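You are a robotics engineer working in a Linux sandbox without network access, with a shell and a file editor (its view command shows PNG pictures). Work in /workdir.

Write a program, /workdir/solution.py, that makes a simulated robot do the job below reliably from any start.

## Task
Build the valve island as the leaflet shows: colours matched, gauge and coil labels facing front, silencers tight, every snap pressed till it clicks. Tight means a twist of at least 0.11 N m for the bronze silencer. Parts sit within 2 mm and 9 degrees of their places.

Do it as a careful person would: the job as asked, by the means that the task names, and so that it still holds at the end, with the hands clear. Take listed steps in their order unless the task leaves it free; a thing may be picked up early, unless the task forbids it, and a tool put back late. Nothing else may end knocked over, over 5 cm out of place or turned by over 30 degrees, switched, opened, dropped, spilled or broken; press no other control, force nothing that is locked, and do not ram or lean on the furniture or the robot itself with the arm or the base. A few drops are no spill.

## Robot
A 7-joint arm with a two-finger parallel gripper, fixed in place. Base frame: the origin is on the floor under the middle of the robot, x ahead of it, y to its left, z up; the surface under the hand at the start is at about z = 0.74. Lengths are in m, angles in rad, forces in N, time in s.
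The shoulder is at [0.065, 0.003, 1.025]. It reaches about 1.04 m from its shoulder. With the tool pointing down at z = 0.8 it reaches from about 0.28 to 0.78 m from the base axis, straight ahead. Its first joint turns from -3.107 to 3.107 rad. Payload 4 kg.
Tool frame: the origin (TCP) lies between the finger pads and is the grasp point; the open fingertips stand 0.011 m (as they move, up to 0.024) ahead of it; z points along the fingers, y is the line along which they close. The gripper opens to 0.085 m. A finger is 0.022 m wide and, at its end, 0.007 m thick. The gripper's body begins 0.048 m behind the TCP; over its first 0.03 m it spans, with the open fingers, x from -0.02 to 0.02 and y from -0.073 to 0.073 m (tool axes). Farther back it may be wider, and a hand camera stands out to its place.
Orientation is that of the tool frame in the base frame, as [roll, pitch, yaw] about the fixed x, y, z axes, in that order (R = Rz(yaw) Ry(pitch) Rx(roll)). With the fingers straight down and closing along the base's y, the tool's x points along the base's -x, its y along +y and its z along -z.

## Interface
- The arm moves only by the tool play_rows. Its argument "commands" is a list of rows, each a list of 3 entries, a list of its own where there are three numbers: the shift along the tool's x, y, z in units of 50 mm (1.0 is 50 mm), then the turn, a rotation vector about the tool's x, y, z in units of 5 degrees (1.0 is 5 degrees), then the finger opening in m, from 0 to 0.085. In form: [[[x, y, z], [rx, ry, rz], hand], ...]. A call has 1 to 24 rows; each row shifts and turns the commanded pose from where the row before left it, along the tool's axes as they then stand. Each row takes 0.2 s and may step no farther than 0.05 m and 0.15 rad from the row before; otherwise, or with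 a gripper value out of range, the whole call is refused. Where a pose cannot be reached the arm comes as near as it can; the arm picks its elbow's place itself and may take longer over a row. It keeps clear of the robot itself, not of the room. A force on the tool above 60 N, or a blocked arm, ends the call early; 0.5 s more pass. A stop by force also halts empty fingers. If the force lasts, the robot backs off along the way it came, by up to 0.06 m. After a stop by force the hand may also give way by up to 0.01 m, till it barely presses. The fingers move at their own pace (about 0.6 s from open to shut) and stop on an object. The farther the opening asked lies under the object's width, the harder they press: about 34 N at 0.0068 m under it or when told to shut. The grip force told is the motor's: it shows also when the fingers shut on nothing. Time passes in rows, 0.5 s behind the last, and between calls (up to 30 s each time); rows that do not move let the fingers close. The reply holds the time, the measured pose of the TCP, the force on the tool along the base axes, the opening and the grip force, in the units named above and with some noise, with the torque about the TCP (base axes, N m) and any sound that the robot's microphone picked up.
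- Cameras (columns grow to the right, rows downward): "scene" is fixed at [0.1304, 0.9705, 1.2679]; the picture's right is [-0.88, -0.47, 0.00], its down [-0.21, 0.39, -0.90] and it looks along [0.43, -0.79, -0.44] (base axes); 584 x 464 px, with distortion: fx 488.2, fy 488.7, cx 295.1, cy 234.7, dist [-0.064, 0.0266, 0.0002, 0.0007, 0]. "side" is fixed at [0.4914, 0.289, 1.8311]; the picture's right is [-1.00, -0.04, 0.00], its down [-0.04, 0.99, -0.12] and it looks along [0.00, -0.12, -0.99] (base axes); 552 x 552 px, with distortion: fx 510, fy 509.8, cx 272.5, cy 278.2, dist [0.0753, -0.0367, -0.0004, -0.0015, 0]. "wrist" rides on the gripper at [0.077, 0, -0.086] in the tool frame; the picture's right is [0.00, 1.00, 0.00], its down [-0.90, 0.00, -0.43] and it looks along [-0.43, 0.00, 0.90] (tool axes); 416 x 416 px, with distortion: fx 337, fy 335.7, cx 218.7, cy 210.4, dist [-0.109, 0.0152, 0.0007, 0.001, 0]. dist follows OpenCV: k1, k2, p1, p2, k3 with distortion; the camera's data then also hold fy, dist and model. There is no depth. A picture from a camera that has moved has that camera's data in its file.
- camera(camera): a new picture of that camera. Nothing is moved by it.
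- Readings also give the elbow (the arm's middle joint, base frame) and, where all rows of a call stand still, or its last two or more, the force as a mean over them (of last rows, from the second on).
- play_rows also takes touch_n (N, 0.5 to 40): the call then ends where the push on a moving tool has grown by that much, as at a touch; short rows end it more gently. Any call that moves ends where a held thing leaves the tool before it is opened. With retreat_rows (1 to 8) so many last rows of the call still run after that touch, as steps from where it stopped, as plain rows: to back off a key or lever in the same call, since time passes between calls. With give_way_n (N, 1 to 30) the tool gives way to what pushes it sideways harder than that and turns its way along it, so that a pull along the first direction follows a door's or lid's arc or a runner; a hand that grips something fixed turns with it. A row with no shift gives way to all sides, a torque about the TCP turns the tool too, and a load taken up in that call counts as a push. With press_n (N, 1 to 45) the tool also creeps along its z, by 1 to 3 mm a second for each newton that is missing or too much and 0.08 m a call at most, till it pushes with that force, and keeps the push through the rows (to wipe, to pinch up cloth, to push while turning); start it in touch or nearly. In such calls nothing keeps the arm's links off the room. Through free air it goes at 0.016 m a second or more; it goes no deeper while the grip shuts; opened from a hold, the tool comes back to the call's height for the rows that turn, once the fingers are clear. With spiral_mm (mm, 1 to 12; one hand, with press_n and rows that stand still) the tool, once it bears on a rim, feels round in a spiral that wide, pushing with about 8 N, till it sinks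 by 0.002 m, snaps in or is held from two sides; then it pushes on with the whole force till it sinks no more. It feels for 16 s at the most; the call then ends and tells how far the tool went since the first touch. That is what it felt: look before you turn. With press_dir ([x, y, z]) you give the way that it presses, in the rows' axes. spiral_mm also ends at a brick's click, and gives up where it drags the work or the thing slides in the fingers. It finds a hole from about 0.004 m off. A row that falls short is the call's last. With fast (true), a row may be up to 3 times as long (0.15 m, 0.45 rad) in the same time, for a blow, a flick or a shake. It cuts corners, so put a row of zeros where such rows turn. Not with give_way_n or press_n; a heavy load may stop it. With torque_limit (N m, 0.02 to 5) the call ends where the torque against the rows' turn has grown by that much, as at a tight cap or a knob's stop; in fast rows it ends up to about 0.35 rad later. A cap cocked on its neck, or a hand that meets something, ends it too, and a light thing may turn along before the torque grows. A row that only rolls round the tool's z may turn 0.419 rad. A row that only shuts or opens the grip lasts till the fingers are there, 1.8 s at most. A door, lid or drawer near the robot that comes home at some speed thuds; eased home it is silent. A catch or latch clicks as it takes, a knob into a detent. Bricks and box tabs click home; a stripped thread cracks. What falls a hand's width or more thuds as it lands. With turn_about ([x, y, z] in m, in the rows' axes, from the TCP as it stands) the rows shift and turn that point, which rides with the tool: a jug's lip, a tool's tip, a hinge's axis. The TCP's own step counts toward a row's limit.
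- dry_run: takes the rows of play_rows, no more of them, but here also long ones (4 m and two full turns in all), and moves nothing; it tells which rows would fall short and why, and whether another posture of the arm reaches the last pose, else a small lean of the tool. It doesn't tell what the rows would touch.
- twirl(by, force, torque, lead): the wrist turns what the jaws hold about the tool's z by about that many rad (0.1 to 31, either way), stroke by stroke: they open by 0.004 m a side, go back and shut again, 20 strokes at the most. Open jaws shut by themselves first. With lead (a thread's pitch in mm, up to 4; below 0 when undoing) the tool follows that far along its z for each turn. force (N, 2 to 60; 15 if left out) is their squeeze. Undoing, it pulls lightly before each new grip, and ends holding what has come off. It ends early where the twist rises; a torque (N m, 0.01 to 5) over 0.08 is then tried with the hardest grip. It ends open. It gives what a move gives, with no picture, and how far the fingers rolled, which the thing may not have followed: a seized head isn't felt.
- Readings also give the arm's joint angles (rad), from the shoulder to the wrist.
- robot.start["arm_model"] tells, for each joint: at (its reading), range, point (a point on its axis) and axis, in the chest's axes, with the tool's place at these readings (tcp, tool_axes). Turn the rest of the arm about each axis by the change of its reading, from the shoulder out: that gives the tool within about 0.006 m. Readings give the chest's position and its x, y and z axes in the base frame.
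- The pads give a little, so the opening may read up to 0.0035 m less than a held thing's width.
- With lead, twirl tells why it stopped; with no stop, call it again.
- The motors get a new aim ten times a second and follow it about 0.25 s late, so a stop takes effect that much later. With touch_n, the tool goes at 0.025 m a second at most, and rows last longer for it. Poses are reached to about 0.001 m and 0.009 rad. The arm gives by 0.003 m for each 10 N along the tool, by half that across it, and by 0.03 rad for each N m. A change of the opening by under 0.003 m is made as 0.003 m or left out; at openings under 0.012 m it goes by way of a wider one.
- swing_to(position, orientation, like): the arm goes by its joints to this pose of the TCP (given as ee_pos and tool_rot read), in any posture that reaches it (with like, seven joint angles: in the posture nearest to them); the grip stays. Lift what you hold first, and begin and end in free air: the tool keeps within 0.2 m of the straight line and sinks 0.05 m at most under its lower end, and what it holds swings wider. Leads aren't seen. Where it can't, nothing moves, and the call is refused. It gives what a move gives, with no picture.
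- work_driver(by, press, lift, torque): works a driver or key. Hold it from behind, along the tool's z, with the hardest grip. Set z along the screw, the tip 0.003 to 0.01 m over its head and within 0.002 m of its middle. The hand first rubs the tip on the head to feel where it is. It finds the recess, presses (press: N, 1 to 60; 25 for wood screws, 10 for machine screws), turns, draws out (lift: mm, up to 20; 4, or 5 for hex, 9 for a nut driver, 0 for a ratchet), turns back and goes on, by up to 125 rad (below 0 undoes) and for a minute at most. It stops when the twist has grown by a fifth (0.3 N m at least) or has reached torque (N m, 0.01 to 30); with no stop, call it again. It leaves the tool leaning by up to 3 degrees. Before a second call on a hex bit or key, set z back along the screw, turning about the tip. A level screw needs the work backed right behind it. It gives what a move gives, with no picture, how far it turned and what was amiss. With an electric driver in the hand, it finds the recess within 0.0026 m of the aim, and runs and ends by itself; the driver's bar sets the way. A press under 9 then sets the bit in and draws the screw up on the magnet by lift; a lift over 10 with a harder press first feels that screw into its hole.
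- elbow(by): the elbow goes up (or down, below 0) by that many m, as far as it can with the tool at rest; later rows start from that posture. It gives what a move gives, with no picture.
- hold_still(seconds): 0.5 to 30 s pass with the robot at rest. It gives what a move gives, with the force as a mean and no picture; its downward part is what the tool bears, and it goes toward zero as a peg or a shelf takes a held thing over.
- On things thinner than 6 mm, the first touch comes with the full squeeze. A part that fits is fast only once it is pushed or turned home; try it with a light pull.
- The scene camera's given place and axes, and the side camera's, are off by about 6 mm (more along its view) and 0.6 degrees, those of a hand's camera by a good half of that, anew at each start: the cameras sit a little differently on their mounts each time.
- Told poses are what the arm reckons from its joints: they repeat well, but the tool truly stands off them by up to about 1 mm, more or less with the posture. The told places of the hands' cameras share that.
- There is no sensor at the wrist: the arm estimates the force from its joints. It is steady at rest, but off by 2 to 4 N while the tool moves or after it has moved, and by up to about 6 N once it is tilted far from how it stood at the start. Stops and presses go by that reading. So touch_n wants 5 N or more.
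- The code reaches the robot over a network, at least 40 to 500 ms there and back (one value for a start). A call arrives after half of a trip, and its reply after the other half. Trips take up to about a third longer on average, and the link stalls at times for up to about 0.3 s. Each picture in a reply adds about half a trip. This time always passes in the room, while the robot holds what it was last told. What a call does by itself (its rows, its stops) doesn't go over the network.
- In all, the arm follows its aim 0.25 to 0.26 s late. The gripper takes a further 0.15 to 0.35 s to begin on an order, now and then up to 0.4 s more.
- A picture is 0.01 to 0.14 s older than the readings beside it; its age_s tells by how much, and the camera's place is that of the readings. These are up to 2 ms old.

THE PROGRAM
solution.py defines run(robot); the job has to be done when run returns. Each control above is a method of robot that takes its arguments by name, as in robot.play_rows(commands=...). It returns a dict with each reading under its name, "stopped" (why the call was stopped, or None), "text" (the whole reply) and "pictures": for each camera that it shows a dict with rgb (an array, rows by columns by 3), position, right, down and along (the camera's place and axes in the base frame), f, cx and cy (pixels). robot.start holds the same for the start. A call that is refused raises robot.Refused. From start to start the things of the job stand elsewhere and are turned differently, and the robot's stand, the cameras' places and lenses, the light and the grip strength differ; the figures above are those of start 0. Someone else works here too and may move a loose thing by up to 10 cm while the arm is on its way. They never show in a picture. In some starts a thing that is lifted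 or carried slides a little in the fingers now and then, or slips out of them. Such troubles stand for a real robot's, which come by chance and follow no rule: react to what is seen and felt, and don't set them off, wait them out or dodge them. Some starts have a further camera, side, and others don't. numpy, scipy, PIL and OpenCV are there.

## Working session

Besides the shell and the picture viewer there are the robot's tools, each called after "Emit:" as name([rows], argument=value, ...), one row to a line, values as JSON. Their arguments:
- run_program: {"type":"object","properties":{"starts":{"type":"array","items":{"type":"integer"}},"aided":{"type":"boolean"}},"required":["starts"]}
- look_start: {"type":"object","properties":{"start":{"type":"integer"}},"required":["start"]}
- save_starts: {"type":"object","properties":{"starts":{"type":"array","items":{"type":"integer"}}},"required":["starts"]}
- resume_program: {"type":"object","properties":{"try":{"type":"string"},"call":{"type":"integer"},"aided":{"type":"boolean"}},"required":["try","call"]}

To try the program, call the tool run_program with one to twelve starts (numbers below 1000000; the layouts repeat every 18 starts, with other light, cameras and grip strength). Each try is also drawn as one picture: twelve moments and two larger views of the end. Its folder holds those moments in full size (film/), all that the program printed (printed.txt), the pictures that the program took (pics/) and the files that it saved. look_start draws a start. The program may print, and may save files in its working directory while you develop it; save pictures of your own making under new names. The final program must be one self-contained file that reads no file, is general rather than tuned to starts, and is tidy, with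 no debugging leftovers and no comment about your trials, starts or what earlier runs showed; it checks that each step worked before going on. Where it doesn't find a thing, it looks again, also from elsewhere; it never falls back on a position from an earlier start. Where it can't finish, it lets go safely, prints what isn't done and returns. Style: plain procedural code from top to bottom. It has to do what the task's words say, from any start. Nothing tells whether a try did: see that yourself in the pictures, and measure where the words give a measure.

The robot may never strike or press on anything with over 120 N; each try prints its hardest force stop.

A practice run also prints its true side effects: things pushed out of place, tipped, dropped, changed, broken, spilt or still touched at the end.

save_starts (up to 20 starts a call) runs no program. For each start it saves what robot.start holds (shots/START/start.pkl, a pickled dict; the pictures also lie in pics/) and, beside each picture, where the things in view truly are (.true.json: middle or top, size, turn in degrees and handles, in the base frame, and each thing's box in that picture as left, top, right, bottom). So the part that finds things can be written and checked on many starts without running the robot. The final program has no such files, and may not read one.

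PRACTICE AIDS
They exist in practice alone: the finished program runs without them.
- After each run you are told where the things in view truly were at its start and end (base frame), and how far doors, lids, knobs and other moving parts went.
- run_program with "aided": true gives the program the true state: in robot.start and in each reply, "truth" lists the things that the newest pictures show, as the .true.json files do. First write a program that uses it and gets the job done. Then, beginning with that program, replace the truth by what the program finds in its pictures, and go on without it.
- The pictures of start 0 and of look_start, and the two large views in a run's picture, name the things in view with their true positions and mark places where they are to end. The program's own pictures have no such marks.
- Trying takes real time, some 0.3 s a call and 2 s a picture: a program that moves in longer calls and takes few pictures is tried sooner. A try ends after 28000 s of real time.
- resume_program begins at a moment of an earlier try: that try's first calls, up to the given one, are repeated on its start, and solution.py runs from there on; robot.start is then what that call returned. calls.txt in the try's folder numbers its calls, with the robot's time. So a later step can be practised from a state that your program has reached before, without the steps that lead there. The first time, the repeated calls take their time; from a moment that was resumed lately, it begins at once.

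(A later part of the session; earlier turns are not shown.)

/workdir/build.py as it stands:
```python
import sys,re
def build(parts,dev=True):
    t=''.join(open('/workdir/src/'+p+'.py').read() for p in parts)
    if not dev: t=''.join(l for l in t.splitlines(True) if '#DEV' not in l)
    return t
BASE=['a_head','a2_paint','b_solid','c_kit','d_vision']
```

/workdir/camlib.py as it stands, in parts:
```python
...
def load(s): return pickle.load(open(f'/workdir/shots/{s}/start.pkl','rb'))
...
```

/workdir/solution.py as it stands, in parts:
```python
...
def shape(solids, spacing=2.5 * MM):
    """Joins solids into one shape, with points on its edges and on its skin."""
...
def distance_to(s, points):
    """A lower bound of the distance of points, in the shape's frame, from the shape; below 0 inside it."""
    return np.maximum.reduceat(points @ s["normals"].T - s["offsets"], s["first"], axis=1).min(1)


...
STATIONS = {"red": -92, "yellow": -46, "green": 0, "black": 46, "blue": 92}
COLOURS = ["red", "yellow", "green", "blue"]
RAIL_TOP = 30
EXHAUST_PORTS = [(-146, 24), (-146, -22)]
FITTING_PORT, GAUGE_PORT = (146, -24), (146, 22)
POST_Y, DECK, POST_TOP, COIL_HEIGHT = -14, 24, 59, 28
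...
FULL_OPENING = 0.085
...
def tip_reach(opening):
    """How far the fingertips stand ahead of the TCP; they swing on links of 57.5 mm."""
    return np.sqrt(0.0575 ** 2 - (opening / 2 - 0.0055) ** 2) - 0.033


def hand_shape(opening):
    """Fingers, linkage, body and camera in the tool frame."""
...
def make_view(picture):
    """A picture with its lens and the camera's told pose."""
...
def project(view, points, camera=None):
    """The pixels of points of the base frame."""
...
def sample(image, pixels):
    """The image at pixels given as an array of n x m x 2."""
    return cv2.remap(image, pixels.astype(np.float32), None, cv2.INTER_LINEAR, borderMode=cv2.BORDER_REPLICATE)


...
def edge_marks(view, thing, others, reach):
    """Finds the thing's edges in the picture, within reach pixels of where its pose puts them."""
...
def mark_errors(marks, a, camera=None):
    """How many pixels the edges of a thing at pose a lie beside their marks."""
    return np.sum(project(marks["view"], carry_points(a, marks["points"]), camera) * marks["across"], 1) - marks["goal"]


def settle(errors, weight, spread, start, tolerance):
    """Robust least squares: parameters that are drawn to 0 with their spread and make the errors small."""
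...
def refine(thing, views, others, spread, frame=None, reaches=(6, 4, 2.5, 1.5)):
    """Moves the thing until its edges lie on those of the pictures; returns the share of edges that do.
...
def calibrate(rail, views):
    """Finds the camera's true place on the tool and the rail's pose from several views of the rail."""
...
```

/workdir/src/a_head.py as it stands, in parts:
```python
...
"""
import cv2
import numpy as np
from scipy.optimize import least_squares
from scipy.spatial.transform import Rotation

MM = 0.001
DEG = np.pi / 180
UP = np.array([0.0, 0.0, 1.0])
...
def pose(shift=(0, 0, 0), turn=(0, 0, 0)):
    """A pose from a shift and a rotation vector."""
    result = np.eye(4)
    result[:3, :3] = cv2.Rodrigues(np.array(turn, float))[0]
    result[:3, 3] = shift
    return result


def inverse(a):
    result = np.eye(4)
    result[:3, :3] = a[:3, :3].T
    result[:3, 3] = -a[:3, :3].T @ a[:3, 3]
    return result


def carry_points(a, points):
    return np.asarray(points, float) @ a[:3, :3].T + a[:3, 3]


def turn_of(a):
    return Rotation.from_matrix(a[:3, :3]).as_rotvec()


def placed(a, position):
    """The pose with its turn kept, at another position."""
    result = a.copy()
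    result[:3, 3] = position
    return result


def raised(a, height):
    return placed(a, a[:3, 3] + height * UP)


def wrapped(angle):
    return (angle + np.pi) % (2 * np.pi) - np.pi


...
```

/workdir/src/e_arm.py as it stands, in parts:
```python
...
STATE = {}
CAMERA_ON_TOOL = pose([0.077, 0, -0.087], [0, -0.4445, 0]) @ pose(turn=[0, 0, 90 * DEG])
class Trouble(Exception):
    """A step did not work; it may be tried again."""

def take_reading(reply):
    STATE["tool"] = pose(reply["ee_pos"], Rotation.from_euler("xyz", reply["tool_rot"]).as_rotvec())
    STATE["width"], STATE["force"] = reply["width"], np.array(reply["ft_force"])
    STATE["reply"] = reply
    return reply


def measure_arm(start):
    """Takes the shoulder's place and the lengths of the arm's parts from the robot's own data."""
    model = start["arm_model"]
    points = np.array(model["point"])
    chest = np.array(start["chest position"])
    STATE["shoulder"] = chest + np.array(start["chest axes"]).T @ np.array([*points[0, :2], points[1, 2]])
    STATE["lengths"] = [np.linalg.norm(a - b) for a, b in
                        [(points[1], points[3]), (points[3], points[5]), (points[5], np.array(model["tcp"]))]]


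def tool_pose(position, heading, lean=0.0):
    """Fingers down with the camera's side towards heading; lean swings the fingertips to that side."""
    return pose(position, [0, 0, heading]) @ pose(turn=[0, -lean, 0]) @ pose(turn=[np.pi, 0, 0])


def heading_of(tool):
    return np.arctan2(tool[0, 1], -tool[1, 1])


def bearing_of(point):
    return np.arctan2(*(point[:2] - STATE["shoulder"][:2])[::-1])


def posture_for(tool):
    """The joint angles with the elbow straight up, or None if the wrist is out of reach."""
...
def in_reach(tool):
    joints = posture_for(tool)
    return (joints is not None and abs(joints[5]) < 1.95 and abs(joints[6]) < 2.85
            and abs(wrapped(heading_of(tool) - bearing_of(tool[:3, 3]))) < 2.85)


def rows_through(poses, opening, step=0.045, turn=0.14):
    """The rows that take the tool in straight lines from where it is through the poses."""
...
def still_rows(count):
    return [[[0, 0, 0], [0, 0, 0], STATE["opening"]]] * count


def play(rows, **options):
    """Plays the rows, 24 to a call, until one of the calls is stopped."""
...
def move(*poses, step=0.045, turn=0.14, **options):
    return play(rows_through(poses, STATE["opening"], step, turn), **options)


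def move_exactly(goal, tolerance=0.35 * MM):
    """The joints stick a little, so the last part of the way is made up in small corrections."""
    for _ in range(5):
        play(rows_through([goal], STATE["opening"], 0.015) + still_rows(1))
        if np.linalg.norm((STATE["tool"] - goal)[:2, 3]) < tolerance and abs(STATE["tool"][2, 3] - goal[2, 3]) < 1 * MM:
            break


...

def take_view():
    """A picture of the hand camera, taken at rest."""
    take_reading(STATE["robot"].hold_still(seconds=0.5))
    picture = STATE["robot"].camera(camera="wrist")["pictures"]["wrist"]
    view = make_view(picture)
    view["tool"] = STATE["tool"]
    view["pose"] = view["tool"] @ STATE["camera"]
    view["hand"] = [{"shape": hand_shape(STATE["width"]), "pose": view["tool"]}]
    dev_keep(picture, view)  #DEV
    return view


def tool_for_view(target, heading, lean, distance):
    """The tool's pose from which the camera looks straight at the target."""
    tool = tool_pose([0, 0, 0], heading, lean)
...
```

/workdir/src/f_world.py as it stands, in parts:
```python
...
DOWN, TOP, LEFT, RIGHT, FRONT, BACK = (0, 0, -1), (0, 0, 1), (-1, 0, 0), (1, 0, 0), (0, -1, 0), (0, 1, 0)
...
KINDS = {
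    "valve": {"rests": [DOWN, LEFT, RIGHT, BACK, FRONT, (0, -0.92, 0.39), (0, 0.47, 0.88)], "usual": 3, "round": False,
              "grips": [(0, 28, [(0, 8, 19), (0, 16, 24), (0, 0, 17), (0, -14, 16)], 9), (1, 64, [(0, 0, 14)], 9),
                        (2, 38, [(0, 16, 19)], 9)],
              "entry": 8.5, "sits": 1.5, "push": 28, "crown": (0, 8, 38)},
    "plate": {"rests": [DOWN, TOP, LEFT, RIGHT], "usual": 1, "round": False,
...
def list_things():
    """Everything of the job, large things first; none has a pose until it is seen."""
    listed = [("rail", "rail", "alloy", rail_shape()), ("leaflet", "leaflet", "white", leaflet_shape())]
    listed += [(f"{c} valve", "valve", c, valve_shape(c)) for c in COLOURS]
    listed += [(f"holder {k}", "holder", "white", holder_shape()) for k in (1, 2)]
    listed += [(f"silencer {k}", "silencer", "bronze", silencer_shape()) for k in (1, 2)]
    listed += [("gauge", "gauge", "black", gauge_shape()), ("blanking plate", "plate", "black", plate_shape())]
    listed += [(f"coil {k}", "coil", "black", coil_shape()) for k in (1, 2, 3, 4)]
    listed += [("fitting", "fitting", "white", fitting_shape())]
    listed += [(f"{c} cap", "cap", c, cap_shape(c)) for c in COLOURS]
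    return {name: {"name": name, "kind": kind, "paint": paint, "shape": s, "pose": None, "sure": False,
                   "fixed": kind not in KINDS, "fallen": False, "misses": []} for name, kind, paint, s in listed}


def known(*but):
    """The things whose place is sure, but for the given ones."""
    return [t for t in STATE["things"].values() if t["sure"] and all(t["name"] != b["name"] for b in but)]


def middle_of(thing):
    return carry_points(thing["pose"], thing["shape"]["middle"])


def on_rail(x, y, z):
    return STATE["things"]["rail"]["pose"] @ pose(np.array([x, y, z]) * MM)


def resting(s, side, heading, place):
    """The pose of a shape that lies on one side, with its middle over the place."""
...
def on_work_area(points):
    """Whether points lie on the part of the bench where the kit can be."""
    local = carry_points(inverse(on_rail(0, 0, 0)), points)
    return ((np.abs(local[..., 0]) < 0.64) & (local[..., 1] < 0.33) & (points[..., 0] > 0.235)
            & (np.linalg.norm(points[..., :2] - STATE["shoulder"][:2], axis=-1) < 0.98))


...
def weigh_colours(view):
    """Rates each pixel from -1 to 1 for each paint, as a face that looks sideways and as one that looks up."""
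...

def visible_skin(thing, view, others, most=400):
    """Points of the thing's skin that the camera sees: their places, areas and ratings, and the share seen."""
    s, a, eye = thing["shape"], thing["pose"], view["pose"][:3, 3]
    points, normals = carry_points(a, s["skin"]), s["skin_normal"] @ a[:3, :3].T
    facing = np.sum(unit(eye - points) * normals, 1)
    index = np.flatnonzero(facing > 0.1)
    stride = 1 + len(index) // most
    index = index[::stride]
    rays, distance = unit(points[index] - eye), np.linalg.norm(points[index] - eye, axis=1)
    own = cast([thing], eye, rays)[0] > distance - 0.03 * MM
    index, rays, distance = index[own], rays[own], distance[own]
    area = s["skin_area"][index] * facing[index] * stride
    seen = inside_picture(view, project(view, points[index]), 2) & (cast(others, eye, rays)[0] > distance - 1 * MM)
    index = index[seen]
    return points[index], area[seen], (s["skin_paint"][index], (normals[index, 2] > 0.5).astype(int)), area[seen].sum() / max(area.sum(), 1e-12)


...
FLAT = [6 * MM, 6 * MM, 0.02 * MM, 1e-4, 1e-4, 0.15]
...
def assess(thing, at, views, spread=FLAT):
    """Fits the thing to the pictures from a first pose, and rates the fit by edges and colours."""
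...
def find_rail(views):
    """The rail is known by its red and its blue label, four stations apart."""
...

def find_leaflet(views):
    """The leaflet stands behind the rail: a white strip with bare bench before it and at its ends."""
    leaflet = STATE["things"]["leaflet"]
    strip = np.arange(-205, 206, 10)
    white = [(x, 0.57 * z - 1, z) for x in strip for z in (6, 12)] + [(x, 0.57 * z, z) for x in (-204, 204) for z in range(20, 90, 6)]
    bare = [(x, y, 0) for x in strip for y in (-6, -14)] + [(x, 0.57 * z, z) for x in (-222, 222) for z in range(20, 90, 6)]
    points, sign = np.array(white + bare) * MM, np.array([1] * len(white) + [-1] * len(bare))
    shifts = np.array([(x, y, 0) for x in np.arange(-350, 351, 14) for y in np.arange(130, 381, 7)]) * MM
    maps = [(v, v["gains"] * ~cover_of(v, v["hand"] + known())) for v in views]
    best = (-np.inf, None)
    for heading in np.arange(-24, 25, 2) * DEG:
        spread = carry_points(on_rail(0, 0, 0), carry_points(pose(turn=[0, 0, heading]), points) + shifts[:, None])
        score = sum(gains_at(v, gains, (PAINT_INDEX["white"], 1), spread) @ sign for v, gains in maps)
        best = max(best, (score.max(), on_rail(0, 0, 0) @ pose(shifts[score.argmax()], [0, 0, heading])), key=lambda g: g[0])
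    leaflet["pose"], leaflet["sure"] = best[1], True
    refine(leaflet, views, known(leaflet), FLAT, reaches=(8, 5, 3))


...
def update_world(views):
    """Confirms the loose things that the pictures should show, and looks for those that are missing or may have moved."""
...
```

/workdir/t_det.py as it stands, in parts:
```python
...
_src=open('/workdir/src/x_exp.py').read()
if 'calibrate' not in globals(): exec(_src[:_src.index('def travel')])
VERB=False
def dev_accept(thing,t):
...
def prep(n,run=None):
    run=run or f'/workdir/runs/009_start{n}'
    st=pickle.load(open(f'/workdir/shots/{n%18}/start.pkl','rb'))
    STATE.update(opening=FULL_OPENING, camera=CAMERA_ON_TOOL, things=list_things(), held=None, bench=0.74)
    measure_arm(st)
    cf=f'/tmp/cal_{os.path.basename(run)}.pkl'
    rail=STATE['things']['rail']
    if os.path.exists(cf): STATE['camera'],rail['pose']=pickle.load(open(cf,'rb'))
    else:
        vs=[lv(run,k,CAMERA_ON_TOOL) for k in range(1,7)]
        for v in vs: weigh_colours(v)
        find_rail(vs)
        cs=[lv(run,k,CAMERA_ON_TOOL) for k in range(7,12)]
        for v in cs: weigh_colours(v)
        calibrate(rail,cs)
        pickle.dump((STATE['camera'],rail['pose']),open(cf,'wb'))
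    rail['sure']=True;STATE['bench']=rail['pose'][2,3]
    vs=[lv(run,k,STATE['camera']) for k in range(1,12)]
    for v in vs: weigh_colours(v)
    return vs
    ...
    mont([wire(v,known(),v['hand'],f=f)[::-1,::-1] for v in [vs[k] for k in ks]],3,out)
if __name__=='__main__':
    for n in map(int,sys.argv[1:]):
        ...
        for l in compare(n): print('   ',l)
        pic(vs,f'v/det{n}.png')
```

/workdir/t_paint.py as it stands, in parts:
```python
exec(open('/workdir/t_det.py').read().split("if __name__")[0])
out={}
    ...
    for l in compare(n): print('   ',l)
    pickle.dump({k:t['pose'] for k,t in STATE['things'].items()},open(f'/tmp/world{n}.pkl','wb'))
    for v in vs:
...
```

```bash
cd /workdir && python - <<'EOF'
p='src/e_arm.py';s=open(p).read()
a=s.index('def take_reading');b=s.index('def measure_arm')
s=s[:a]+'''def take_reading(reply):
    """Notes what the robot tells, and raises Trouble if the fingers have lost their part."""
    STATE["tool"] = pose(reply["ee_pos"], Rotation.from_euler("xyz", reply["tool_rot"]).as_rotvec())
    STATE["width"] = reply["width"]
    STATE["clicks"] += any(sound in str(reply.get("heard")) for sound in ("snap", "click"))
    dev_reading(reply)  #DEV
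    held = STATE["held"]
    if held and reply["width"] < held["width"] - 6.5 * MM:
        held.update(last=STATE["tool"][:3, 3], fallen=True)
        STATE["held"] = None
        raise Trouble("it slipped out of the fingers")
    return reply


'''+s[b:]
s=s.replace('''    return (joints is not None and abs(joints[5]) < 1.95 and abs(joints[6]) < 2.85
''','''    return (joints is not None and 0.2 < joints[5] < 1.95 and abs(joints[6]) < 2.85
''')
a=s.index('def move_exactly');
s=s[:a]+'''def move_exactly(goal):
    """The joints stick a little, so the last of the way is made up in small corrections."""
    for _ in range(4):
        if np.linalg.norm((STATE["tool"] - goal)[:2, 3]) > 0.3 * MM:
            play(rows_through([goal], STATE["opening"], 0.015) + still_rows(1))


def lower_to(goal, force=8, step=5 * MM):
    """Goes down to the goal unless something is touched before; returns how far above it the tool ends."""
    move(goal, step=step, touch_n=force)
    return STATE["tool"][2, 3] - goal[2, 3]


def press_down(force, rows=6, **options):
    return play(still_rows(rows), press_n=force, press_dir=(-UP @ STATE["tool"][:3, :3]).tolist(), **options)


def set_fingers(opening):
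    STATE["opening"] = float(np.clip(opening, 0, FULL_OPENING))
    return play(still_rows(3))


def swing_to(goal):
    """Goes through free air to a pose, in the posture that the plans assume."""
    angles = Rotation.from_matrix(goal[:3, :3]).as_euler("xyz")
    like = posture_for(goal) * [1, 1, 1, 1, -1, 1, -1]
    take_reading(STATE["robot"].swing_to(position=goal[:3, 3].tolist(), orientation=angles.tolist(), like=like.tolist()))


def tool_for_view(target, heading, lean, distance):
    """The tool's pose from which the camera looks straight at the target."""
    tool = tool_pose([0, 0, 0], heading, lean)
    return placed(tool, target - carry_points(tool @ STATE["camera"], [0, 0, distance]))


'''
open(p,'w').write(s)

p='src/f_world.py';s=open(p).read()
s=s.replace('''"fallen": False, "misses": []}''','''"fallen": False, "last": None, "seen_in": None, "misses": []}''')
s=s.replace('''def visible_skin(''','''def take_view():
    """A picture of the hand camera, taken at rest."""
    take_reading(STATE["robot"].hold_still(seconds=0.5))
    picture = STATE["robot"].camera(camera="wrist")["pictures"]["wrist"]
    view = make_view(picture)
    view["tool"] = STATE["tool"]
    view["pose"] = view["tool"] @ STATE["camera"]
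    view["hand"] = [{"shape": hand_shape(STATE["width"]), "pose": view["tool"]}]
    dev_keep(picture, view)  #DEV
    weigh_colours(view)
    return view


def visible_skin(''')
s=s.replace('''def find_leaflet(''','''def calibrate(views):
    """Finds the camera's true place on the tool and the rail's pose from several views of the rail."""
    rail, marks = STATE["things"]["rail"], []
    for view in views:
        trial = dict(rail)
        if refine(trial, [view], [], [8 * MM] * 3 + [0.015] * 3, reaches=(12, 8, 5, 3, 2)) > 0.5:
            marks.append(edge_marks(view, trial, [], 1.5))
    if len(marks) < 4:
        raise Trouble("the rail was not seen clearly")
    first = rail["pose"]

    def unpack(x):
        return CAMERA_ON_TOOL @ pose(x[:3], x[3:6]), pose(x[6:9]) @ first @ pose(turn=[0, 0, x[9]])

    def errors(x):
        camera, a = unpack(x)
        return np.concatenate([mark_errors(m, pose(x[10 + 3 * k:13 + 3 * k]) @ a, m["view"]["tool"] @ camera)
                               for k, m in enumerate(marks)])

    spread = np.array([4 * MM] * 3 + [0.008] * 3 + [20 * MM] * 3 + [0.1] + [0.03 * MM] * 3 * len(marks))
    x = np.zeros(len(spread))
    for tolerance in (10, 3, 1, 1):
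        x = settle(errors, np.concatenate([m["weight"] for m in marks]), spread, x, tolerance)
    STATE["camera"], rail["pose"] = unpack(x)
    STATE["bench"] = rail["pose"][2, 3]
    log("cal", len(marks), x[:6], rail["pose"][:3, 3], turn_of(rail["pose"]) / DEG, np.median(np.abs(errors(x))))  #DEV


def find_leaflet(''')
s+='''def read_label(plate, view):
    """Turns the blanking plate's pose round if its label reads upside down."""
    letters = np.zeros((200, 600), np.uint8)
    cv2.putText(letters, "SPARE", (10, 150), cv2.FONT_HERSHEY_SIMPLEX, 4, 255, 14)
    left, top, width, height = cv2.boundingRect(letters)
    word = cv2.resize(letters[top:top + height, left:left + width].astype(np.float32), (160, 37), interpolation=cv2.INTER_AREA)
    word = cv2.Sobel(cv2.GaussianBlur(np.pad(word, 4), (0, 0), 3), cv2.CV_32F, 1, 0)
    x, y = np.meshgrid(np.arange(-94, 95) / 8, np.arange(34, -35, -1) / 8)
    label, poses, scores = np.stack([x, y, np.full_like(x, 17)], -1) * MM, [], []
    for turn in (0, np.pi):
        poses.append(plate["pose"] @ pose(turn=[0, 0, turn]))
        ink = -sample(view["rgb"], project(view, carry_points(poses[-1], label))).mean(2)
        scores.append(cv2.matchTemplate(cv2.Sobel(ink, cv2.CV_32F, 1, 0), word, cv2.TM_CCOEFF_NORMED).max())
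    log("  label", scores)  #DEV
    if plate["pose"][2, 2] > -0.5:
        plate["pose"] = poses[np.argmax(scores)]


'''
open(p,'w').write(s)
EOF
cat > src/g_plan.py <<'EOF'
# ---------------------------------------------------------------- room for the hand

MAP_CORNER, MAP_SIZE = np.array([-0.1, -1.0]), np.array([1500, 2200])
TALLEST_PART, TRAVEL_MARGIN = 60 * MM, 12


def cells_of(points):
    return np.clip((points[:, :2] - MAP_CORNER) / MM + 0.5, 0, MAP_SIZE - 1).astype(np.int32)


def height_map(margin, but=None):
    """How high things stand over each square mm of the bench, when they are widened by a margin in mm."""
    heights = np.full(MAP_SIZE[::-1], STATE["bench"], np.float32)
    things = [t for t in STATE["things"].values() if t["pose"] is not None and t is not but]
    solids = [carry_points(t["pose"], q["corners"]) for t in things for q in t["shape"]["solids"] if not q["flat"]]
    for corners in sorted(solids, key=lambda c: c[:, 2].max()):
        outline = cv2.convexHull(cells_of(corners))
        cv2.fillConvexPoly(heights, outline, corners[:, 2].max())
        cv2.polylines(heights, [outline], True, corners[:, 2].max(), 2 * margin)
    return heights


def headroom(heights, tool, points):
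    """By how much points that ride with the tool stand above the map."""
    points = carry_points(tool, points)
    x, y = cells_of(points).T
    return (points[:, 2] - heights[y, x]).min()


def moving_points():
    held = STATE["held"]
    if held:
        skin = np.vstack([held["shape"]["skin"], held["shape"]["corners"]])
        return np.vstack([hand_shape(held["width"])["points"], carry_points(held["in_hand"], skin)])
    return np.vstack([hand_shape(opening)["points"] for opening in (0.02, FULL_OPENING)])


def way_between(start, goal):
    """Poses along a straight line, turning the way round that the wrist allows; every fourth is a row's end."""
    headings = [bearing_of(a[:3, 3]) + wrapped(heading_of(a) - bearing_of(a[:3, 3])) for a in (start, goal)]
    first, last = (pose(turn=[0, 0, -h]) @ placed(a, 0) for a, h in zip((start, goal), headings))
    tilt, turn, shift = turn_of(last @ inverse(first)), headings[1] - headings[0], (goal - start)[:3, 3]
    rows = int(max(np.linalg.norm(shift) / 0.04, np.hypot(turn, np.linalg.norm(tilt)) / 0.13)) + 1
    return [pose(start[:3, 3] + s * shift, [0, 0, headings[0] + s * turn]) @ pose(turn=s * tilt) @ first
            for s in np.arange(1, 4 * rows + 1) / (4 * rows)]


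def lifted_clear(way, heights, points):
    """The ends of the way's rows, lifted so that the hand rises, passes over everything and sinks again."""
    needed = np.array([a[2, 3] + max(0, TRAVEL_MARGIN * MM - headroom(heights, a, points)) for a in way])
    levels = np.array([needed[max(0, k - 3):k + 4].max() for k in range(0, len(way), 4)])
    levels = np.minimum(np.maximum.accumulate(levels), np.maximum.accumulate(levels[::-1])[::-1])
    return [raised(a, level - a[2, 3]) for a, level in zip(way[::4], levels)] + [raised(way[-1], needed[-1] - way[-1][2, 3])]


def travel(goal):
    """Takes the tool to the goal, or as low above it as is safe; empty fingers open on the way."""
    heights, points = np.maximum(height_map(TRAVEL_MARGIN), STATE["bench"] + TALLEST_PART), moving_points()
    start = STATE["tool"]
    middle = (start + goal)[:3, 3] / 2
    nearer = pose(STATE["shoulder"], [0, 0, bearing_of(middle)]) @ pose([0.45, 0, 0])
    heading = np.mean([wrapped(heading_of(a) - bearing_of(a[:3, 3])) for a in (start, goal)]) + bearing_of(middle)
    via = tool_pose([*nearer[:2, 3], middle[2]], heading)
    way = lifted_clear([start] + way_between(start, goal), heights, points)
    if not all(in_reach(a) for a in way[2:-2]):
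        log("  detour")  #DEV
        way = lifted_clear([start] + way_between(start, via) + way_between(via, goal), heights, points)
    if way[0][2, 3] > start[2, 3] + 4 * MM:
        move(raised(start, min(way[0][2, 3] - start[2, 3], 0.02)), step=0.01)
        move(way[0], step=0.025)
    if not STATE["held"]:
        STATE["opening"] = FULL_OPENING
    reply = move(*way[1:])
    off = inverse(way[-1]) @ STATE["tool"]
    if np.linalg.norm(off[:3, 3]) > 0.012 or np.linalg.norm(turn_of(off)) > 0.06:
        raise Trouble(f"the arm did not get there ({reply['stopped']})")


# ---------------------------------------------------------------- choosing a grasp

# From roomy to tight: how much wider than the part the fingers open, their margin to other things, and the cost.
FITS = [(12, 5, 0.0), (9, 3, 0.5), (7, 2, 1.2), (5, 1, 3.0)]
STEEPEST, STOP_COST = 62 * DEG, 4.0
GRASPS = {}


def grasps_of(thing):
    """All ways to hold a part, as poses of the tool in the part's frame."""
    if thing["kind"] not in GRASPS:
        grasps = GRASPS[thing["kind"]] = []
        for order, (axis, width, points, deepest) in enumerate(KINDS[thing["kind"]]["grips"]):
            closing, first, second = np.roll(np.eye(3), -axis, 0)
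            hand = hand_shape((width + FITS[-1][0]) * MM)["points"]
            hand = hand[hand[:, 2] > -0.085]
            for angle, flip, rank, depth in product(np.arange(24) * 15 * DEG, (1, -1), range(len(points)), range(deepest, -1, -3)):
                along = np.cos(angle) * first + np.sin(angle) * second
                tool = pose(np.array(points[rank]) * MM + along * (depth * MM - tip_reach(width * MM)))
                tool[:3, :3] = np.c_[np.cross(flip * closing, along), flip * closing, along]
                bite = depth + 11 * min(abs(np.sin(angle)), abs(np.cos(angle)))
                if bite >= 3 and distance_to(thing["shape"], carry_points(tool, hand)).min() > 1 * MM:
                    grasps.append({"tool": tool, "width": width * MM, "cost": 0.3 * order + 0.4 * rank + (deepest - depth) ** 2 / 40})
    return GRASPS[thing["kind"]]


def tool_cost(tool, width, maps, steepest=STEEPEST):
    """How awkward it is to have the hand at a pose round a part of this width, and how far it can open there."""
    lean = np.arccos(min(1, -tool[2, 2]))
    if lean < steepest and abs(tool[2, 1]) < 0.4 and in_reach(tool) and in_reach(raised(tool, 0.07)):
        twist = wrapped(heading_of(tool) - bearing_of(tool[:3, 3]))
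        for (spare, _, cost), heights in zip(FITS, maps):
            if all(headroom(heights, tool, hand_shape(w)["points"]) > 1.4 * MM for w in (width, width + spare * MM)):
                return cost + (lean / 0.6) ** 2 + (twist / 2.5) ** 2 + 10 * tool[2, 1] ** 2, width + spare * MM
    return np.inf, width


def ways_to_hold(thing, at, maps, steepest=STEEPEST):
    """For each grasp, the cost of using it on the part at a pose, the opening and that pose; round parts may spin."""
    grasps = grasps_of(thing)
    costs, details = np.full(len(grasps), np.inf), [None] * len(grasps)
    axes = np.array([g["tool"][:3, :3] for g in grasps])
    for spin in np.arange(24) * 15 * DEG if KINDS[thing["kind"]]["round"] else [0]:
        a = at @ pose(turn=[0, 0, spin])
        rise = a[2, :3] @ axes
        for k in np.flatnonzero((rise[:, 2] < -np.cos(steepest)) & (np.abs(rise[:, 1]) < 0.4)):
            cost, opening = tool_cost(a @ grasps[k]["tool"], grasps[k]["width"], maps, steepest)
            if cost < costs[k]:
                costs[k], details[k] = cost, (a, opening)
    return costs, details


def free_site(thing):
    """A place on the bench, in easy reach and far from other things, where a part can be set down."""
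    room = cv2.distanceTransform((height_map(1, thing) < STATE["bench"] + 1 * MM).astype(np.uint8), cv2.DIST_L2, 5) * MM
    spots = np.array([pose(turn=[0, 0, bearing])[:3, 0] * radius + STATE["shoulder"]
                      for bearing in np.arange(-44, 59, 2) * DEG for radius in np.arange(0.36, 0.6, 0.02)])
    spots[:, 2] = STATE["bench"]
    spots = spots[on_work_area(spots) & (spots[:, 0] > 0.34)]
    x, y = cells_of(spots).T
    radius = np.linalg.norm((spots - STATE["shoulder"])[:, :2], axis=1)
    return spots[np.argmax(np.minimum(room[y, x], 0.1) - 0.15 * np.abs(radius - 0.48)
                           - 0.05 * np.linalg.norm(spots - middle_of(thing), axis=1))]


def plan_move(thing, seat):
    """The best next move for a part: to its seat, or to a stop on the bench from which it can be taken better."""
    kind, grasps = KINDS[thing["kind"]], grasps_of(thing)
    maps = [height_map(margin, thing) for _, margin, _ in FITS]
    sides = [s for s in kind["rests"] if max(np.abs(s)) == 1 and not (s == DOWN and "stand" in kind)]
    own = np.array([g["cost"] for g in grasps])
    start, picks = ways_to_hold(thing, thing["pose"], maps)
    for k in np.flatnonzero(np.isfinite(start)):
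        tool = picks[k][0] @ grasps[k]["tool"]
        start[k] += own[k] + 0.15 * np.linalg.norm(turn_of(inverse(STATE["tool"]) @ tool))
        start[k] += sum(np.exp(-np.linalg.norm(turn_of(inverse(miss) @ tool))) for miss in thing["misses"])
    end, puts = ways_to_hold(thing, seat, maps, 32 * DEG if DOWN in sides else STEEPEST)
    totals, ends = [start + 1.5 * end], [puts]
    if totals[0].min() > STOP_COST + 2 and np.isfinite(start).any():
        site = free_site(thing)
        stops = [ways_to_hold(thing, resting(thing["shape"], side, turn_of(seat)[2] + turn, site), maps)
                 for side in sides for turn in np.arange(8) * 45 * DEG]
        costs = np.array([c for c, _ in stops])
        between = np.array([(own + c + costs).min(1) for c in costs]) + STOP_COST
        onward = (own + costs + 1.5 * end).min(1)
        for _ in range(2):
            onward = np.minimum(onward, (between + onward).min(1))
        totals += list(start + costs + STOP_COST + onward[:, None])
        ends += [d for _, d in stops]
    stop, k = np.unravel_index(np.argmin(totals), np.shape(totals))
    if not np.isfinite(totals[stop][k]):
        raise Trouble("the fingers have no room to take it")
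    return {"grasp": grasps[k]["tool"], "width": grasps[k]["width"], "from": picks[k][0], "opening": picks[k][1],
            "to": ends[stop][k][0], "release": ends[stop][k][1], "home": stop == 0,
            "cost": totals[stop][k],  #DEV
            }


EOF
cat > src/h_job.py <<'EOF'
# ---------------------------------------------------------------- looking

def look_at(target, turn=0.0, distance=0.28):
    """A picture of a place, with the hand turned aside by an angle if the arm allows it."""
    tools = [tool_for_view(target, bearing_of(target) + t, lean * DEG, distance) for t in (turn, turn / 2, 0) for lean in (10, 25, 40)]
    travel(next((t for t in tools if in_reach(t)), tools[-1]))
    return take_view()


def survey_poses(shift=0.0):
    """Poses from which the camera sees the whole bench, beginning on the hand's side."""
    lanes = [0.41, 0.07, -0.27] if STATE["tool"][1, 3] > 0.07 else [-0.27, 0.07, 0.41]
    near = [tool_for_view(np.array([0.38, y + shift, STATE["bench"]]), 0, 0, 0.44) for y in lanes]
    far = [tool_for_view(np.array([0.68, y + shift, STATE["bench"]]), 0, 33 * DEG, 0.38) for y in lanes[::-1]]
    return near + far


def survey():
    """Finds the rail, measures the camera's place by it, and finds everything else."""
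    rail, views = STATE["things"]["rail"], []
    swing_to(raised(placed(tool_pose(UP, 0), survey_poses()[0][:3, 3]), 0))
    for shift in (0, 0.12, -0.12):
        for tool in survey_poses(shift):
            travel(tool)
            views.append(take_view())
        find_rail(views)
        if rail["sure"]:
            break
    else:
        raise Trouble("the rail was not found")
    find_leaflet(views)
    front, close = turn_of(rail["pose"])[2] + 90 * DEG, []
    for x, heading, lean in [(-100, 70, 0), (-100, -10, 25), (0, 0, 0), (100, 10, 25), (100, -70, 0)]:
        tools = [tool_for_view(on_rail(k * x, 0, RAIL_TOP)[:3, 3], front + heading * DEG, lean * DEG, 0.2) for k in (1, 0.5, 0, -0.5)]
        travel(next((t for t in tools if in_reach(t)), tools[-1]))
        close.append(take_view())
    calibrate(close)
    for view in views + close:
        view["pose"] = view["tool"] @ STATE["camera"]
        weigh_colours(view)
    refine(STATE["things"]["leaflet"], views, [rail], FLAT)
    update_world(views + close)


def search_for(thing):
    """Looks for a part: first round the place where it was last, then over the whole bench."""
    if thing["last"] is not None:
        place = np.array([*thing["last"][:2], STATE["bench"]])
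        for turn, distance in [(0, 0.28), (70 * DEG, 0.3), (-70 * DEG, 0.3)]:
            update_world([look_at(place, turn, distance)])
            if thing["sure"]:
                return
    for shift in (0, 0.15):
        for tool in survey_poses(shift):
            travel(tool)
            update_world([take_view()])
            if thing["sure"]:
                return
        thing["fallen"] = True
    raise Trouble("it was not found")


def lose(thing, fallen=False):
    thing.update(last=middle_of(thing), pose=None, sure=False, fallen=thing["fallen"] or fallen)


# ---------------------------------------------------------------- handling

def approach(thing, seat):
    """Brings the hand over a part and looks once more; returns a plan that fits the newest picture."""
    plan = None
    for _ in range(5):
        if thing["pose"] is None:
            search_for(thing)
        plan = plan or plan_move(thing, seat)
        dev_plan(thing, plan)  #DEV
        travel(plan["from"] @ plan["grasp"])
        views = [take_view()]
        update_world(views)
        if thing["seen_in"] is not views:
            thing["misses"].append(STATE["tool"])
            lose(thing)
            plan = None
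            continue
        if thing["kind"] == "plate":
            read_label(thing, views[0])
        plan = plan_move(thing, seat)
        tool = plan["from"] @ plan["grasp"]
        if np.linalg.norm((tool - STATE["tool"])[:2, 3]) < 0.015 and np.linalg.norm(turn_of(inverse(tool) @ STATE["tool"])) < 0.2:
            dev_plan(thing, plan)  #DEV
            return plan
    raise Trouble("it could not be made out well enough to take it")


def take_hold(thing, plan):
    tool = plan["from"] @ plan["grasp"]
    STATE["opening"] = min(plan["opening"], FULL_OPENING)
    move(raised(tool, STATE["tool"][2, 3] - tool[2, 3]), step=0.01)
    if lower_to(tool) > 3 * MM:
        thing["misses"].append(tool)
        raise Trouble("the fingers met something on the way down")
    tell("down", tool)  #DEV
    set_fingers(plan["width"] - 10 * MM)
    tell("shut", tool)  #DEV
    if not -5 * MM < STATE["width"] - plan["width"] < 2.5 * MM:
        thing["misses"].append(tool)
        set_fingers(plan["opening"])
        raise Trouble("the fingers did not shut on it")
    left_over = (inverse(STATE["tool"]) @ tool)[:3, 3] * [1, 0, 1]
    thing.update(in_hand=pose(left_over) @ inverse(plan["grasp"]), width=plan["width"], pose=None, sure=False)
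    STATE["held"] = thing


def let_go(opening):
    """Takes the push off the held part and opens the fingers."""
    thing = STATE["held"]
    press_down(2, 3)
    tell("eased")  #DEV
    thing.update(pose=STATE["tool"] @ thing["in_hand"], sure=True)
    STATE["held"] = None
    set_fingers(opening)


def check_grip(view):
    """Measures in a picture how the held part sits in the fingers."""
    thing = STATE["held"]
    trial = dict(thing, pose=view["tool"] @ thing["in_hand"])
    edges = refine(trial, [view], known(), [2 * MM, 0.3 * MM, 3 * MM, 0.005, 0.1, 0.005], view["tool"], (10, 6, 4, 2.5, 1.5))
    dev_grip(thing, trial, view, edges)  #DEV
    return trial


def set_down(at, opening):
    """Sets the held part down at a pose on the bench or in a holder."""
    thing = STATE["held"]
    travel(at @ inverse(thing["in_hand"]))
    check_grip(take_view())
    tool = at @ inverse(thing["in_hand"])
    move(raised(tool, STATE["tool"][2, 3] - tool[2, 3]), step=0.01)
    lower_to(raised(tool, 8 * MM))
    lower_to(raised(tool, -3 * MM), 6, 2 * MM)
    tell("set down", tool)  #DEV
    let_go(opening)
    thing["pose"] = at


def aim_at(seat, at, view):
    """The seat's pose as the camera sees it from here, which takes out the small errors of the arm."""
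    support = dict(seat["on"])
    held = dict(STATE["held"], pose=view["tool"] @ STATE["held"]["in_hand"])
    edges = refine(support, [view], known(support) + [held], [1 * MM] * 2 + [1e-5] * 4, reaches=(4, 2.5, 1.5))
    shift = (support["pose"] - seat["on"]["pose"])[:3, 3]
    log("  aim", round(edges, 2), shift / MM)  #DEV
    return pose(shift) @ at if edges > 0.5 else at


def put_in(seat, plan):
    """Feeds the held part into its seat and pushes it; returns whether it clicked."""
    thing, clicks = STATE["held"], STATE["clicks"]
    kind = KINDS[thing["kind"]]
    for _ in range(3):
        travel(plan["to"] @ inverse(thing["in_hand"]))
        view = take_view()
        check_grip(view)
        tool = aim_at(seat, plan["to"], view) @ inverse(thing["in_hand"])
        move(raised(tool, STATE["tool"][2, 3] - tool[2, 3]), step=0.01)
        before = raised(tool, (kind["entry"] + 4) * MM)
        if lower_to(before) < 2 * MM:
            move_exactly(before)
            tell("before", tool)  #DEV
            lower_to(raised(tool, -3 * MM), 6, 3 * MM)
        tell("touch", tool)  #DEV
        entered = (kind["entry"] + kind["sits"]) / 2 * MM
        if (STATE["tool"] - tool)[2, 3] > min(entered, (kind["sits"] + 3) * MM) and STATE["clicks"] == clicks:
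            press_down(kind["push"], spiral_mm=5)
            tell("spiral", tool)  #DEV
        if (STATE["tool"] - tool)[2, 3] < entered or STATE["clicks"] > clicks:
            for force in (0.7 * kind["push"], kind["push"]):
                if STATE["clicks"] == clicks:
                    press_down(force)
                    tell(f"press {force}", tool)  #DEV
            let_go(plan["release"])
            thing["pose"] = plan["to"]
            return STATE["clicks"] > clicks
        press_down(2, 3)
    raise Trouble("it did not go into its seat")


def best_from_above(thing, point, width, leans=(0, 15)):
    """The least awkward pose of the hand with its fingertips at a point."""
    maps = [height_map(margin, thing) for _, margin, _ in FITS]
    tools = [tool_pose(point, heading * DEG, lean * DEG) @ pose([0, 0, -tip_reach(width)])
             for heading in range(-135, 136, 15) for lean in leans]
    return min(tools, key=lambda tool: tool_cost(tool, width, maps)[0] + (not in_reach(tool)))


def press_from_above(thing):
    """Presses on a part with shut fingertips; returns whether it clicked."""
    clicks = STATE["clicks"]
    tool = best_from_above(thing, carry_points(thing["pose"], np.array(KINDS[thing["kind"]]["crown"]) * MM), 0)
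    travel(tool)
    set_fingers(0)
    move(raised(tool, STATE["tool"][2, 3] - tool[2, 3]), step=0.01)
    if lower_to(raised(tool, -4 * MM), 6, 3 * MM) < 9 * MM:
        for force in (20, 32, 44):
            if STATE["clicks"] == clicks:
                press_down(force)
                tell(f"fingertips {force}", tool)  #DEV
    press_down(2, 3)
    return STATE["clicks"] > clicks


def screw_tight(thing):
    """Screws a silencer that stands on its thread down until the twist has risen; returns whether it has."""
    kind = KINDS["silencer"]
    tool = best_from_above(thing, carry_points(thing["pose"], [0, 0, (24 + kind["sits"]) * MM]), 0.02, [0])
    travel(tool)
    STATE["opening"] = 0.03
    move(raised(tool, STATE["tool"][2, 3] - tool[2, 3]), step=0.01)
    if lower_to(tool) > 3 * MM:
        return False
    move_exactly(tool)
    for _ in range(3):
        reply = take_reading(STATE["robot"].twirl(by=20, torque=TIGHT, lead=THREAD_PITCH))
        tell("twirl", tool)  #DEV
        STATE["opening"] = 0.03
        if "torque asked" in (reply["stopped"] or ""):
            return True
    return False


def is_in_place(thing, seat):
    """Draws the hand back and looks whether the part stands on its seat."""
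    travel(STATE["tool"])
    view = take_view()
    trial = assess(thing, thing["pose"], [view], [1 * MM, 1 * MM, 3 * MM, 0.03, 0.03, 0.1])
    dev_check(thing, trial)  #DEV
    return True


# ---------------------------------------------------------------- the job

TIGHT, THREAD_PITCH = 0.17, 1.3


def leaflet_steps():
    """The seats of all parts, step by step."""
    things = STATE["things"]

    def seat(name, kind, paint, x, y, z, on="rail"):
        return {"name": name, "kind": kind, "paint": paint, "place": (x, y, z), "on": things[on], "part": None}

    deck = RAIL_TOP + DECK
    return [[seat("blanking plate", "plate", "black", STATIONS["black"], 0, RAIL_TOP)]
            + [seat(f"{c} valve", "valve", c, STATIONS[c], 0, RAIL_TOP) for c in COLOURS],
            [seat(f"coil on the {c} valve", "coil", "black", STATIONS[c], POST_Y, deck, f"{c} valve") for c in COLOURS],
            [seat(f"{c} cap", "cap", c, STATIONS[c], POST_Y, deck + COIL_HEIGHT, f"{c} valve") for c in COLOURS],
            [seat(f"{side} silencer", "silencer", "bronze", *port, RAIL_TOP) for side, port in zip(("back", "front"), EXHAUST_PORTS)],
            [seat("push-in fitting", "fitting", "white", *FITTING_PORT, RAIL_TOP),
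             seat("gauge", "gauge", "black", *GAUGE_PORT, RAIL_TOP)]]


def choose_part(seat):
    """The loose part for a seat: one that is at the seat already, else the nearest that has made least trouble."""
    def rating(thing):
        if thing["pose"] is None:
            return 10 + len(thing["misses"])
        away = np.linalg.norm((thing["pose"] - on_rail(*seat["place"]))[:3, 3])
        return -1 if away < 0.04 else away + len(thing["misses"])

    return min((t for t in STATE["things"].values()
                if (t["kind"], t["paint"]) == (seat["kind"], seat["paint"]) and not t["fixed"]), key=rating)


def fill_seat(seat):
    """Takes a part to its seat, by way of stops on the bench where it has to be turned over."""
    thing = choose_part(seat)
    for _ in range(5):
        plan = approach(thing, on_rail(*seat["place"]))
        take_hold(thing, plan)
        thing["taken"] = (plan["from"], plan["opening"])
        if plan["home"]:
            break
        set_down(plan["to"], plan["release"])
    else:
        raise Trouble("it could not be turned upright")
    fast = put_in(seat, plan)
    if not is_in_place(thing, seat):
        raise Trouble("it does not stand on its seat")
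    if thing["kind"] == "silencer":
        fast = screw_tight(thing) and is_in_place(thing, seat)
    elif thing["kind"] == "coil":
        fast = True
    elif not fast:
        fast = press_from_above(thing) and is_in_place(thing, seat)
    if not fast:
        raise Trouble("it did not go fast")
    thing["fixed"], seat["part"] = True, thing


def make_safe():
    """Puts a held part back where it was taken and lifts the hand clear."""
    for _ in range(2):
        try:
            if STATE["held"]:
                set_down(*STATE["held"]["taken"])
            travel(STATE["tool"])
            return
        except (Trouble, STATE["robot"].Refused) as trouble:
            log("make_safe", trouble)  #DEV
            continue


def run(robot):
    STATE.update(robot=robot, opening=FULL_OPENING, camera=CAMERA_ON_TOOL, things=list_things(), held=None, clicks=0, bench=0.74)
    take_reading(robot.start)
    measure_arm(robot.start)
    steps = leaflet_steps()
    survey()
    for step in steps:
        for _ in range(4):
            for seat in [s for s in step if not s["part"] and s["on"]["fixed"]]:
                try:
                    log("==", seat["name"])  #DEV
                    fill_seat(seat)
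                except (Trouble, robot.Refused) as trouble:
                    log("TROUBLE", seat["name"], trouble)  #DEV
                    seat["trouble"] = trouble
                    make_safe()
    travel(raised(STATE["tool"], 0.05))
    undone = [f"{s['name']} ({s.get('trouble', 'its valve is missing')})" for step in steps for s in step if not s["part"]]
    print("Not done: " + "; ".join(undone) if undone else "The valve island is built.")
EOF
cat > src/dev.py <<'EOF'
import pickle, time  #DEV
DEV = {"n": 0, "tag": "", "t0": time.time(), "truth": {}}  #DEV
def dev_reading(r):  #DEV
    DEV["reply"] = r  #DEV
    if r.get("heard") or (r.get("stopped") and "touch" not in r["stopped"] and "push on" not in r["stopped"]): log("   .", r.get("heard") or "", (r.get("stopped") or "")[:150], "w", r["width"], r["ee_pos"])  #DEV
def dev_keep(picture, view):  #DEV
    DEV["n"] += 1; view["n"] = DEV["n"]  #DEV
    world = {k: (t["pose"], t["sure"], t["fixed"], t["fallen"]) for k, t in STATE.get("things", {}).items()}  #DEV
    pickle.dump(dict(picture=picture, tool=view["tool"], width=STATE["width"], camera=STATE["camera"], truth=DEV.get("cam", {}).get("truth"), world=world, held=(STATE["held"]["name"], STATE["held"].get("in_hand")) if STATE.get("held") else None, bench=STATE.get("bench"), t=DEV["reply"]["t"], joints=DEV["reply"].get("joint angles")), open(f"v{DEV['n']:03d}.pkl", "wb"))  #DEV
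def log(*a):  #DEV
    with np.printoptions(suppress=True, precision=4, linewidth=200):  #DEV
        print(f"[{DEV['reply']['t']:.0f}s v{DEV['n']}]", *a, file=DEV.setdefault("f", open("log.txt", "a")), flush=True)  #DEV
def tell(tag, goal=None):  #DEV
    r = DEV["reply"]  #DEV
    skip = ("t", "ee_pos", "tool_rot", "ft_force", "ft_torque", "width", "finger_force", "joint angles", "elbow", "chest position", "chest axes", "text", "pictures", "truth", "joints allow a turn about the tool's z of", "mean force", "heard")  #DEV
    log("   ", tag, ((STATE["tool"] - goal)[:3, 3] / MM).round(1) if goal is not None else "", "F", np.round(r["ft_force"]), "w", round(r["width"] / MM, 1), r["finger_force"], {k: v for k, v in r.items() if k not in skip and not k.startswith("stopped") and v is not None} or "", "stop" if r.get("stopped") else "")  #DEV
def ecs(t): return "e/c/s " + " ".join(f"{t[k]:.2f}" for k in ("edges", "colours", "seen"))  #DEV
def dev_accept(thing, t):  #DEV
    log("  found", thing["name"], middle_of(t), "up", t["pose"][2, :3].round(2), "yaw", round(np.arctan2(t["pose"][1, 0], t["pose"][0, 0]) / DEG), ecs(t))  #DEV
def dev_lost(thing, t):  #DEV
    log("  lost", thing["name"], middle_of(t), ecs(t))  #DEV
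def dev_tool(a): return f"h{heading_of(a) / DEG:.0f} l{np.arcsin(np.clip(a[2, 0], -1, 1)) / DEG:.0f}"  #DEV
def dev_plan(thing, p):  #DEV
    tip = carry_points(p["grasp"], [0, 0, tip_reach(p["width"])]) / MM  #DEV
    log("  plan", thing["name"], middle_of(thing), f"cost {p['cost']:.1f} w{p['width'] / MM:.0f} tip", tip.round(), dev_tool(p["from"] @ p["grasp"]), f"o{p['opening'] / MM:.0f} ->", "home" if p["home"] else (p["to"][:3, 3].round(2), p["to"][2, :3].round(1)), dev_tool(p["to"] @ p["grasp"]), f"o{p['release'] / MM:.0f}")  #DEV
def dev_grip(thing, trial, view, edges):  #DEV
    a = inverse(view["tool"]) @ trial["pose"]; m = thing["shape"]["middle"]  #DEV
    log("  grip", round(edges, 2), ((carry_points(a, m) - carry_points(thing["in_hand"], m)) / MM).round(1), (turn_of(a @ inverse(thing["in_hand"])) / DEG).round(1), "w", STATE["width"])  #DEV
def dev_check(thing, t):  #DEV
    log("  check", ecs(t), ((middle_of(t) - middle_of(thing)) / MM).round(1), (turn_of(t["pose"] @ inverse(thing["pose"])) / DEG).round(1))  #DEV
EOF
python - <<'EOF'
p='/workdir/src/a_head.py';s=open(p).read()
s=s.replace('import cv2\nimport numpy as np\nfrom scipy.optimize import least_squares\n','from itertools import product\n\nimport cv2\nimport numpy as np\n')
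open(p,'w').write(s)
p='/workdir/src/f_world.py';s=open(p).read()
s=s.replace('''    picture = STATE["robot"].camera(camera="wrist")["pictures"]["wrist"]
''','''    reply = STATE["robot"].camera(camera="wrist")
    DEV["cam"] = reply  #DEV
    picture = reply["pictures"]["wrist"]
''')
open(p,'w').write(s)
p='/workdir/build.py';s=open(p).read()
s+='''ALL=BASE+['e_arm','f_world','g_plan','dev','h_job']
if __name__=='__main__':
    open('/workdir/solution.py','w').write(build(ALL+sys.argv[2:],sys.argv[1]=='dev'))
'''
open(p,'w').write(s)
p='/workdir/t_det.py';s=open(p).read()
s=s.replace("calibrate(rail,cs)","calibrate(cs)").replace("if 'calibrate' not in globals(): exec(_src[:_src.index('def travel')])\n","")
open(p,'w').write(s)
EOF
cat > t_plan.py <<'EOF'
exec(open('/workdir/t_det.py').read().split("if __name__")[0])
_d=open('/workdir/src/dev.py').read()
exec(_d[_d.index('def dev_tool'):_d.index('def dev_grip')])
def world(n):
    """from saved detection"""
    st=pickle.load(open(f'/workdir/shots/{n%18}/start.pkl','rb'))
    STATE.update(opening=FULL_OPENING, camera=CAMERA_ON_TOOL, things=list_things(), held=None, bench=0.74,clicks=0,tool=tool_pose([.45,0,.95],0))
    measure_arm(st)
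    for k,p in pickle.load(open(f'/tmp/world{n}.pkl','rb')).items(): STATE['things'][k].update(pose=p,sure=p is not None)
    STATE['bench']=STATE['things']['rail']['pose'][2,3]
def dry(n):
    world(n)
    for step in leaflet_steps():
        for seat in step:
            t=choose_part(seat)
            for _ in range(4):
                t0=time.time()
                try: p=plan_move(t,on_rail(*seat['place']))
                except Trouble as e: print('  FAIL',t['name'],e); break
                if p['cost']>float(os.environ.get('TH',2.5)) or not p['home']: print(f'{time.time()-t0:.1f}s',end=''); dev_plan(t,p)
                t['pose']=p['to']; STATE['tool']=p['to']@p['grasp']
                if p['home']: break
            t['pose']=on_rail(*seat['place']); t['fixed']=True
if __name__=='__main__':
    for n in map(int,sys.argv[1:]): print('==',n); dry(n)
EOF
sed -i "s/        pic(vs,f'v\/det{n}.png')/        pickle.dump({k:t['pose'] for k,t in STATE['things'].items()},open(f'\/tmp\/world{n}.pkl','wb'))/" t_det.py
(python t_det.py 1 2 6 12 14 > /tmp/a.txt 2>&1 & python t_det.py 8 10 15 16 17 > /tmp/b.txt 2>&1; wait; grep -h -i "missing\|error" /tmp/a.txt /tmp/b.txt); TH=0 python t_plan.py 2
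```

```text
== 2
0.5s  plan blanking plate [ 0.6518 -0.3201  0.7491] cost 1.1 w64 tip [0. 0. 3.] h19 l-0 o76 -> home h-90 l-0 o76
3.7s  plan red valve [0.8096 0.3889 0.7701] cost 8.9 w28 tip [ 0. 12. 15.] h-15 l45 o37 -> (array([0.48, 0.23, 0.74]), array([0., 0., 1.])) h90 l45 o40
0.2s  plan red valve [0.4839 0.2252 0.7701] cost 0.3 w28 tip [ 0.  8. 10.] h90 l-0 o40 -> home h-0 l0 o40
0.1s  plan yellow valve [0.6652 0.3402 0.7701] cost 1.1 w64 tip [0. 0. 5.] h81 l0 o76 -> home h90 l0 o76
2.7s  plan green valve [ 0.6454 -0.1341  0.7545] cost 11.6 w38 tip [-9. 16. 19.] h100 l0 o50 -> (array([ 0.59, -0.16,  0.75]), array([1., 0., 0.])) h-45 l-0 o50
2.8s  plan green valve [ 0.5675 -0.1848  0.7545] cost 6.6 w64 tip [-1.  0. 11.] h45 l60 o76 -> home h-90 l-30 o76
0.1s  plan blue valve [ 0.7585 -0.2077  0.7701] cost 2.0 w28 tip [ 0. 17. 21.] h-29 l15 o40 -> home h-0 l15 o40
0.6s  plan coil 1 [0.5905 0.3945 0.7546] cost 0.5 w24 tip [ 0. -0. 13.] h25 l0 o36 -> home h-0 l0 o36
0.1s  plan coil 4 [ 0.5393 -0.0485  0.7546] cost 1.2 w24 tip [ 0. -0. 13.] h-12 l-0 o36 -> home h-0 l0 o33
0.1s  plan coil 3 [ 0.4548 -0.1291  0.7546] cost 1.2 w24 tip [ 0. -0. 13.] h-18 l0 o36 -> home h-0 l0 o33
0.1s  plan coil 2 [0.4736 0.343  0.7546] cost 0.5 w24 tip [ 0. -0. 13.] h-0 l0 o36 -> home h-0 l0 o36
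0.6s  plan red cap [0.717  0.2073 0.7467] cost 0.8 w17 tip [ 0. -0.  2.] h15 l0 o29 -> home h15 l0 o26
0.7s  plan yellow cap [0.5692 0.1214 0.7467] cost 0.8 w17 tip [ 0. -0.  2.] h-1 l-0 o29 -> home h15 l0 o26
0.7s  plan green cap [ 0.4778 -0.2631  0.7467] cost 0.9 w17 tip [ 0. -0.  2.] h-30 l0 o29 -> home h15 l0 o26
0.6s  plan blue cap [ 0.7123 -0.0388  0.7467] cost 0.8 w17 tip [ 0. -0.  2.] h1 l-0 o29 -> home h-0 l0 o26
1.3s  plan silencer 2 [0.7653 0.2701 0.7808] cost 0.5 w20 tip [ 0.  2. 20.] h20 l15 o32 -> home h15 l15 o32
1.1s  plan silencer 1 [0.7652 0.33   0.7808] cost 0.6 w20 tip [ 0.  2. 20.] h30 l15 o32 -> home h-0 l15 o32
5.5s  plan fitting [0.7336 0.0549 0.7499] cost 11.1 w18 tip [ 0.  6. 12.] h-6 l0 o30 -> (array([0.48, 0.22, 0.75]), array([ 0., -1.,  0.])) h90 l0 o30
5.6s  plan fitting [0.4839 0.2252 0.7499] cost 6.8 w18 tip [ 0.  0. 12.] h90 l-45 o30 -> home h45 l45 o30
0.2s  plan gauge [ 0.7641 -0.1297  0.7815] cost 1.7 w24 tip [ 2.  0. 22.] h-90 l15 o36 -> home h-90 l15 o36
```

```bash
cd /workdir && python build.py dev && python -c "import ast;ast.parse(open('solution.py').read())"
```

```text
(no output)
```

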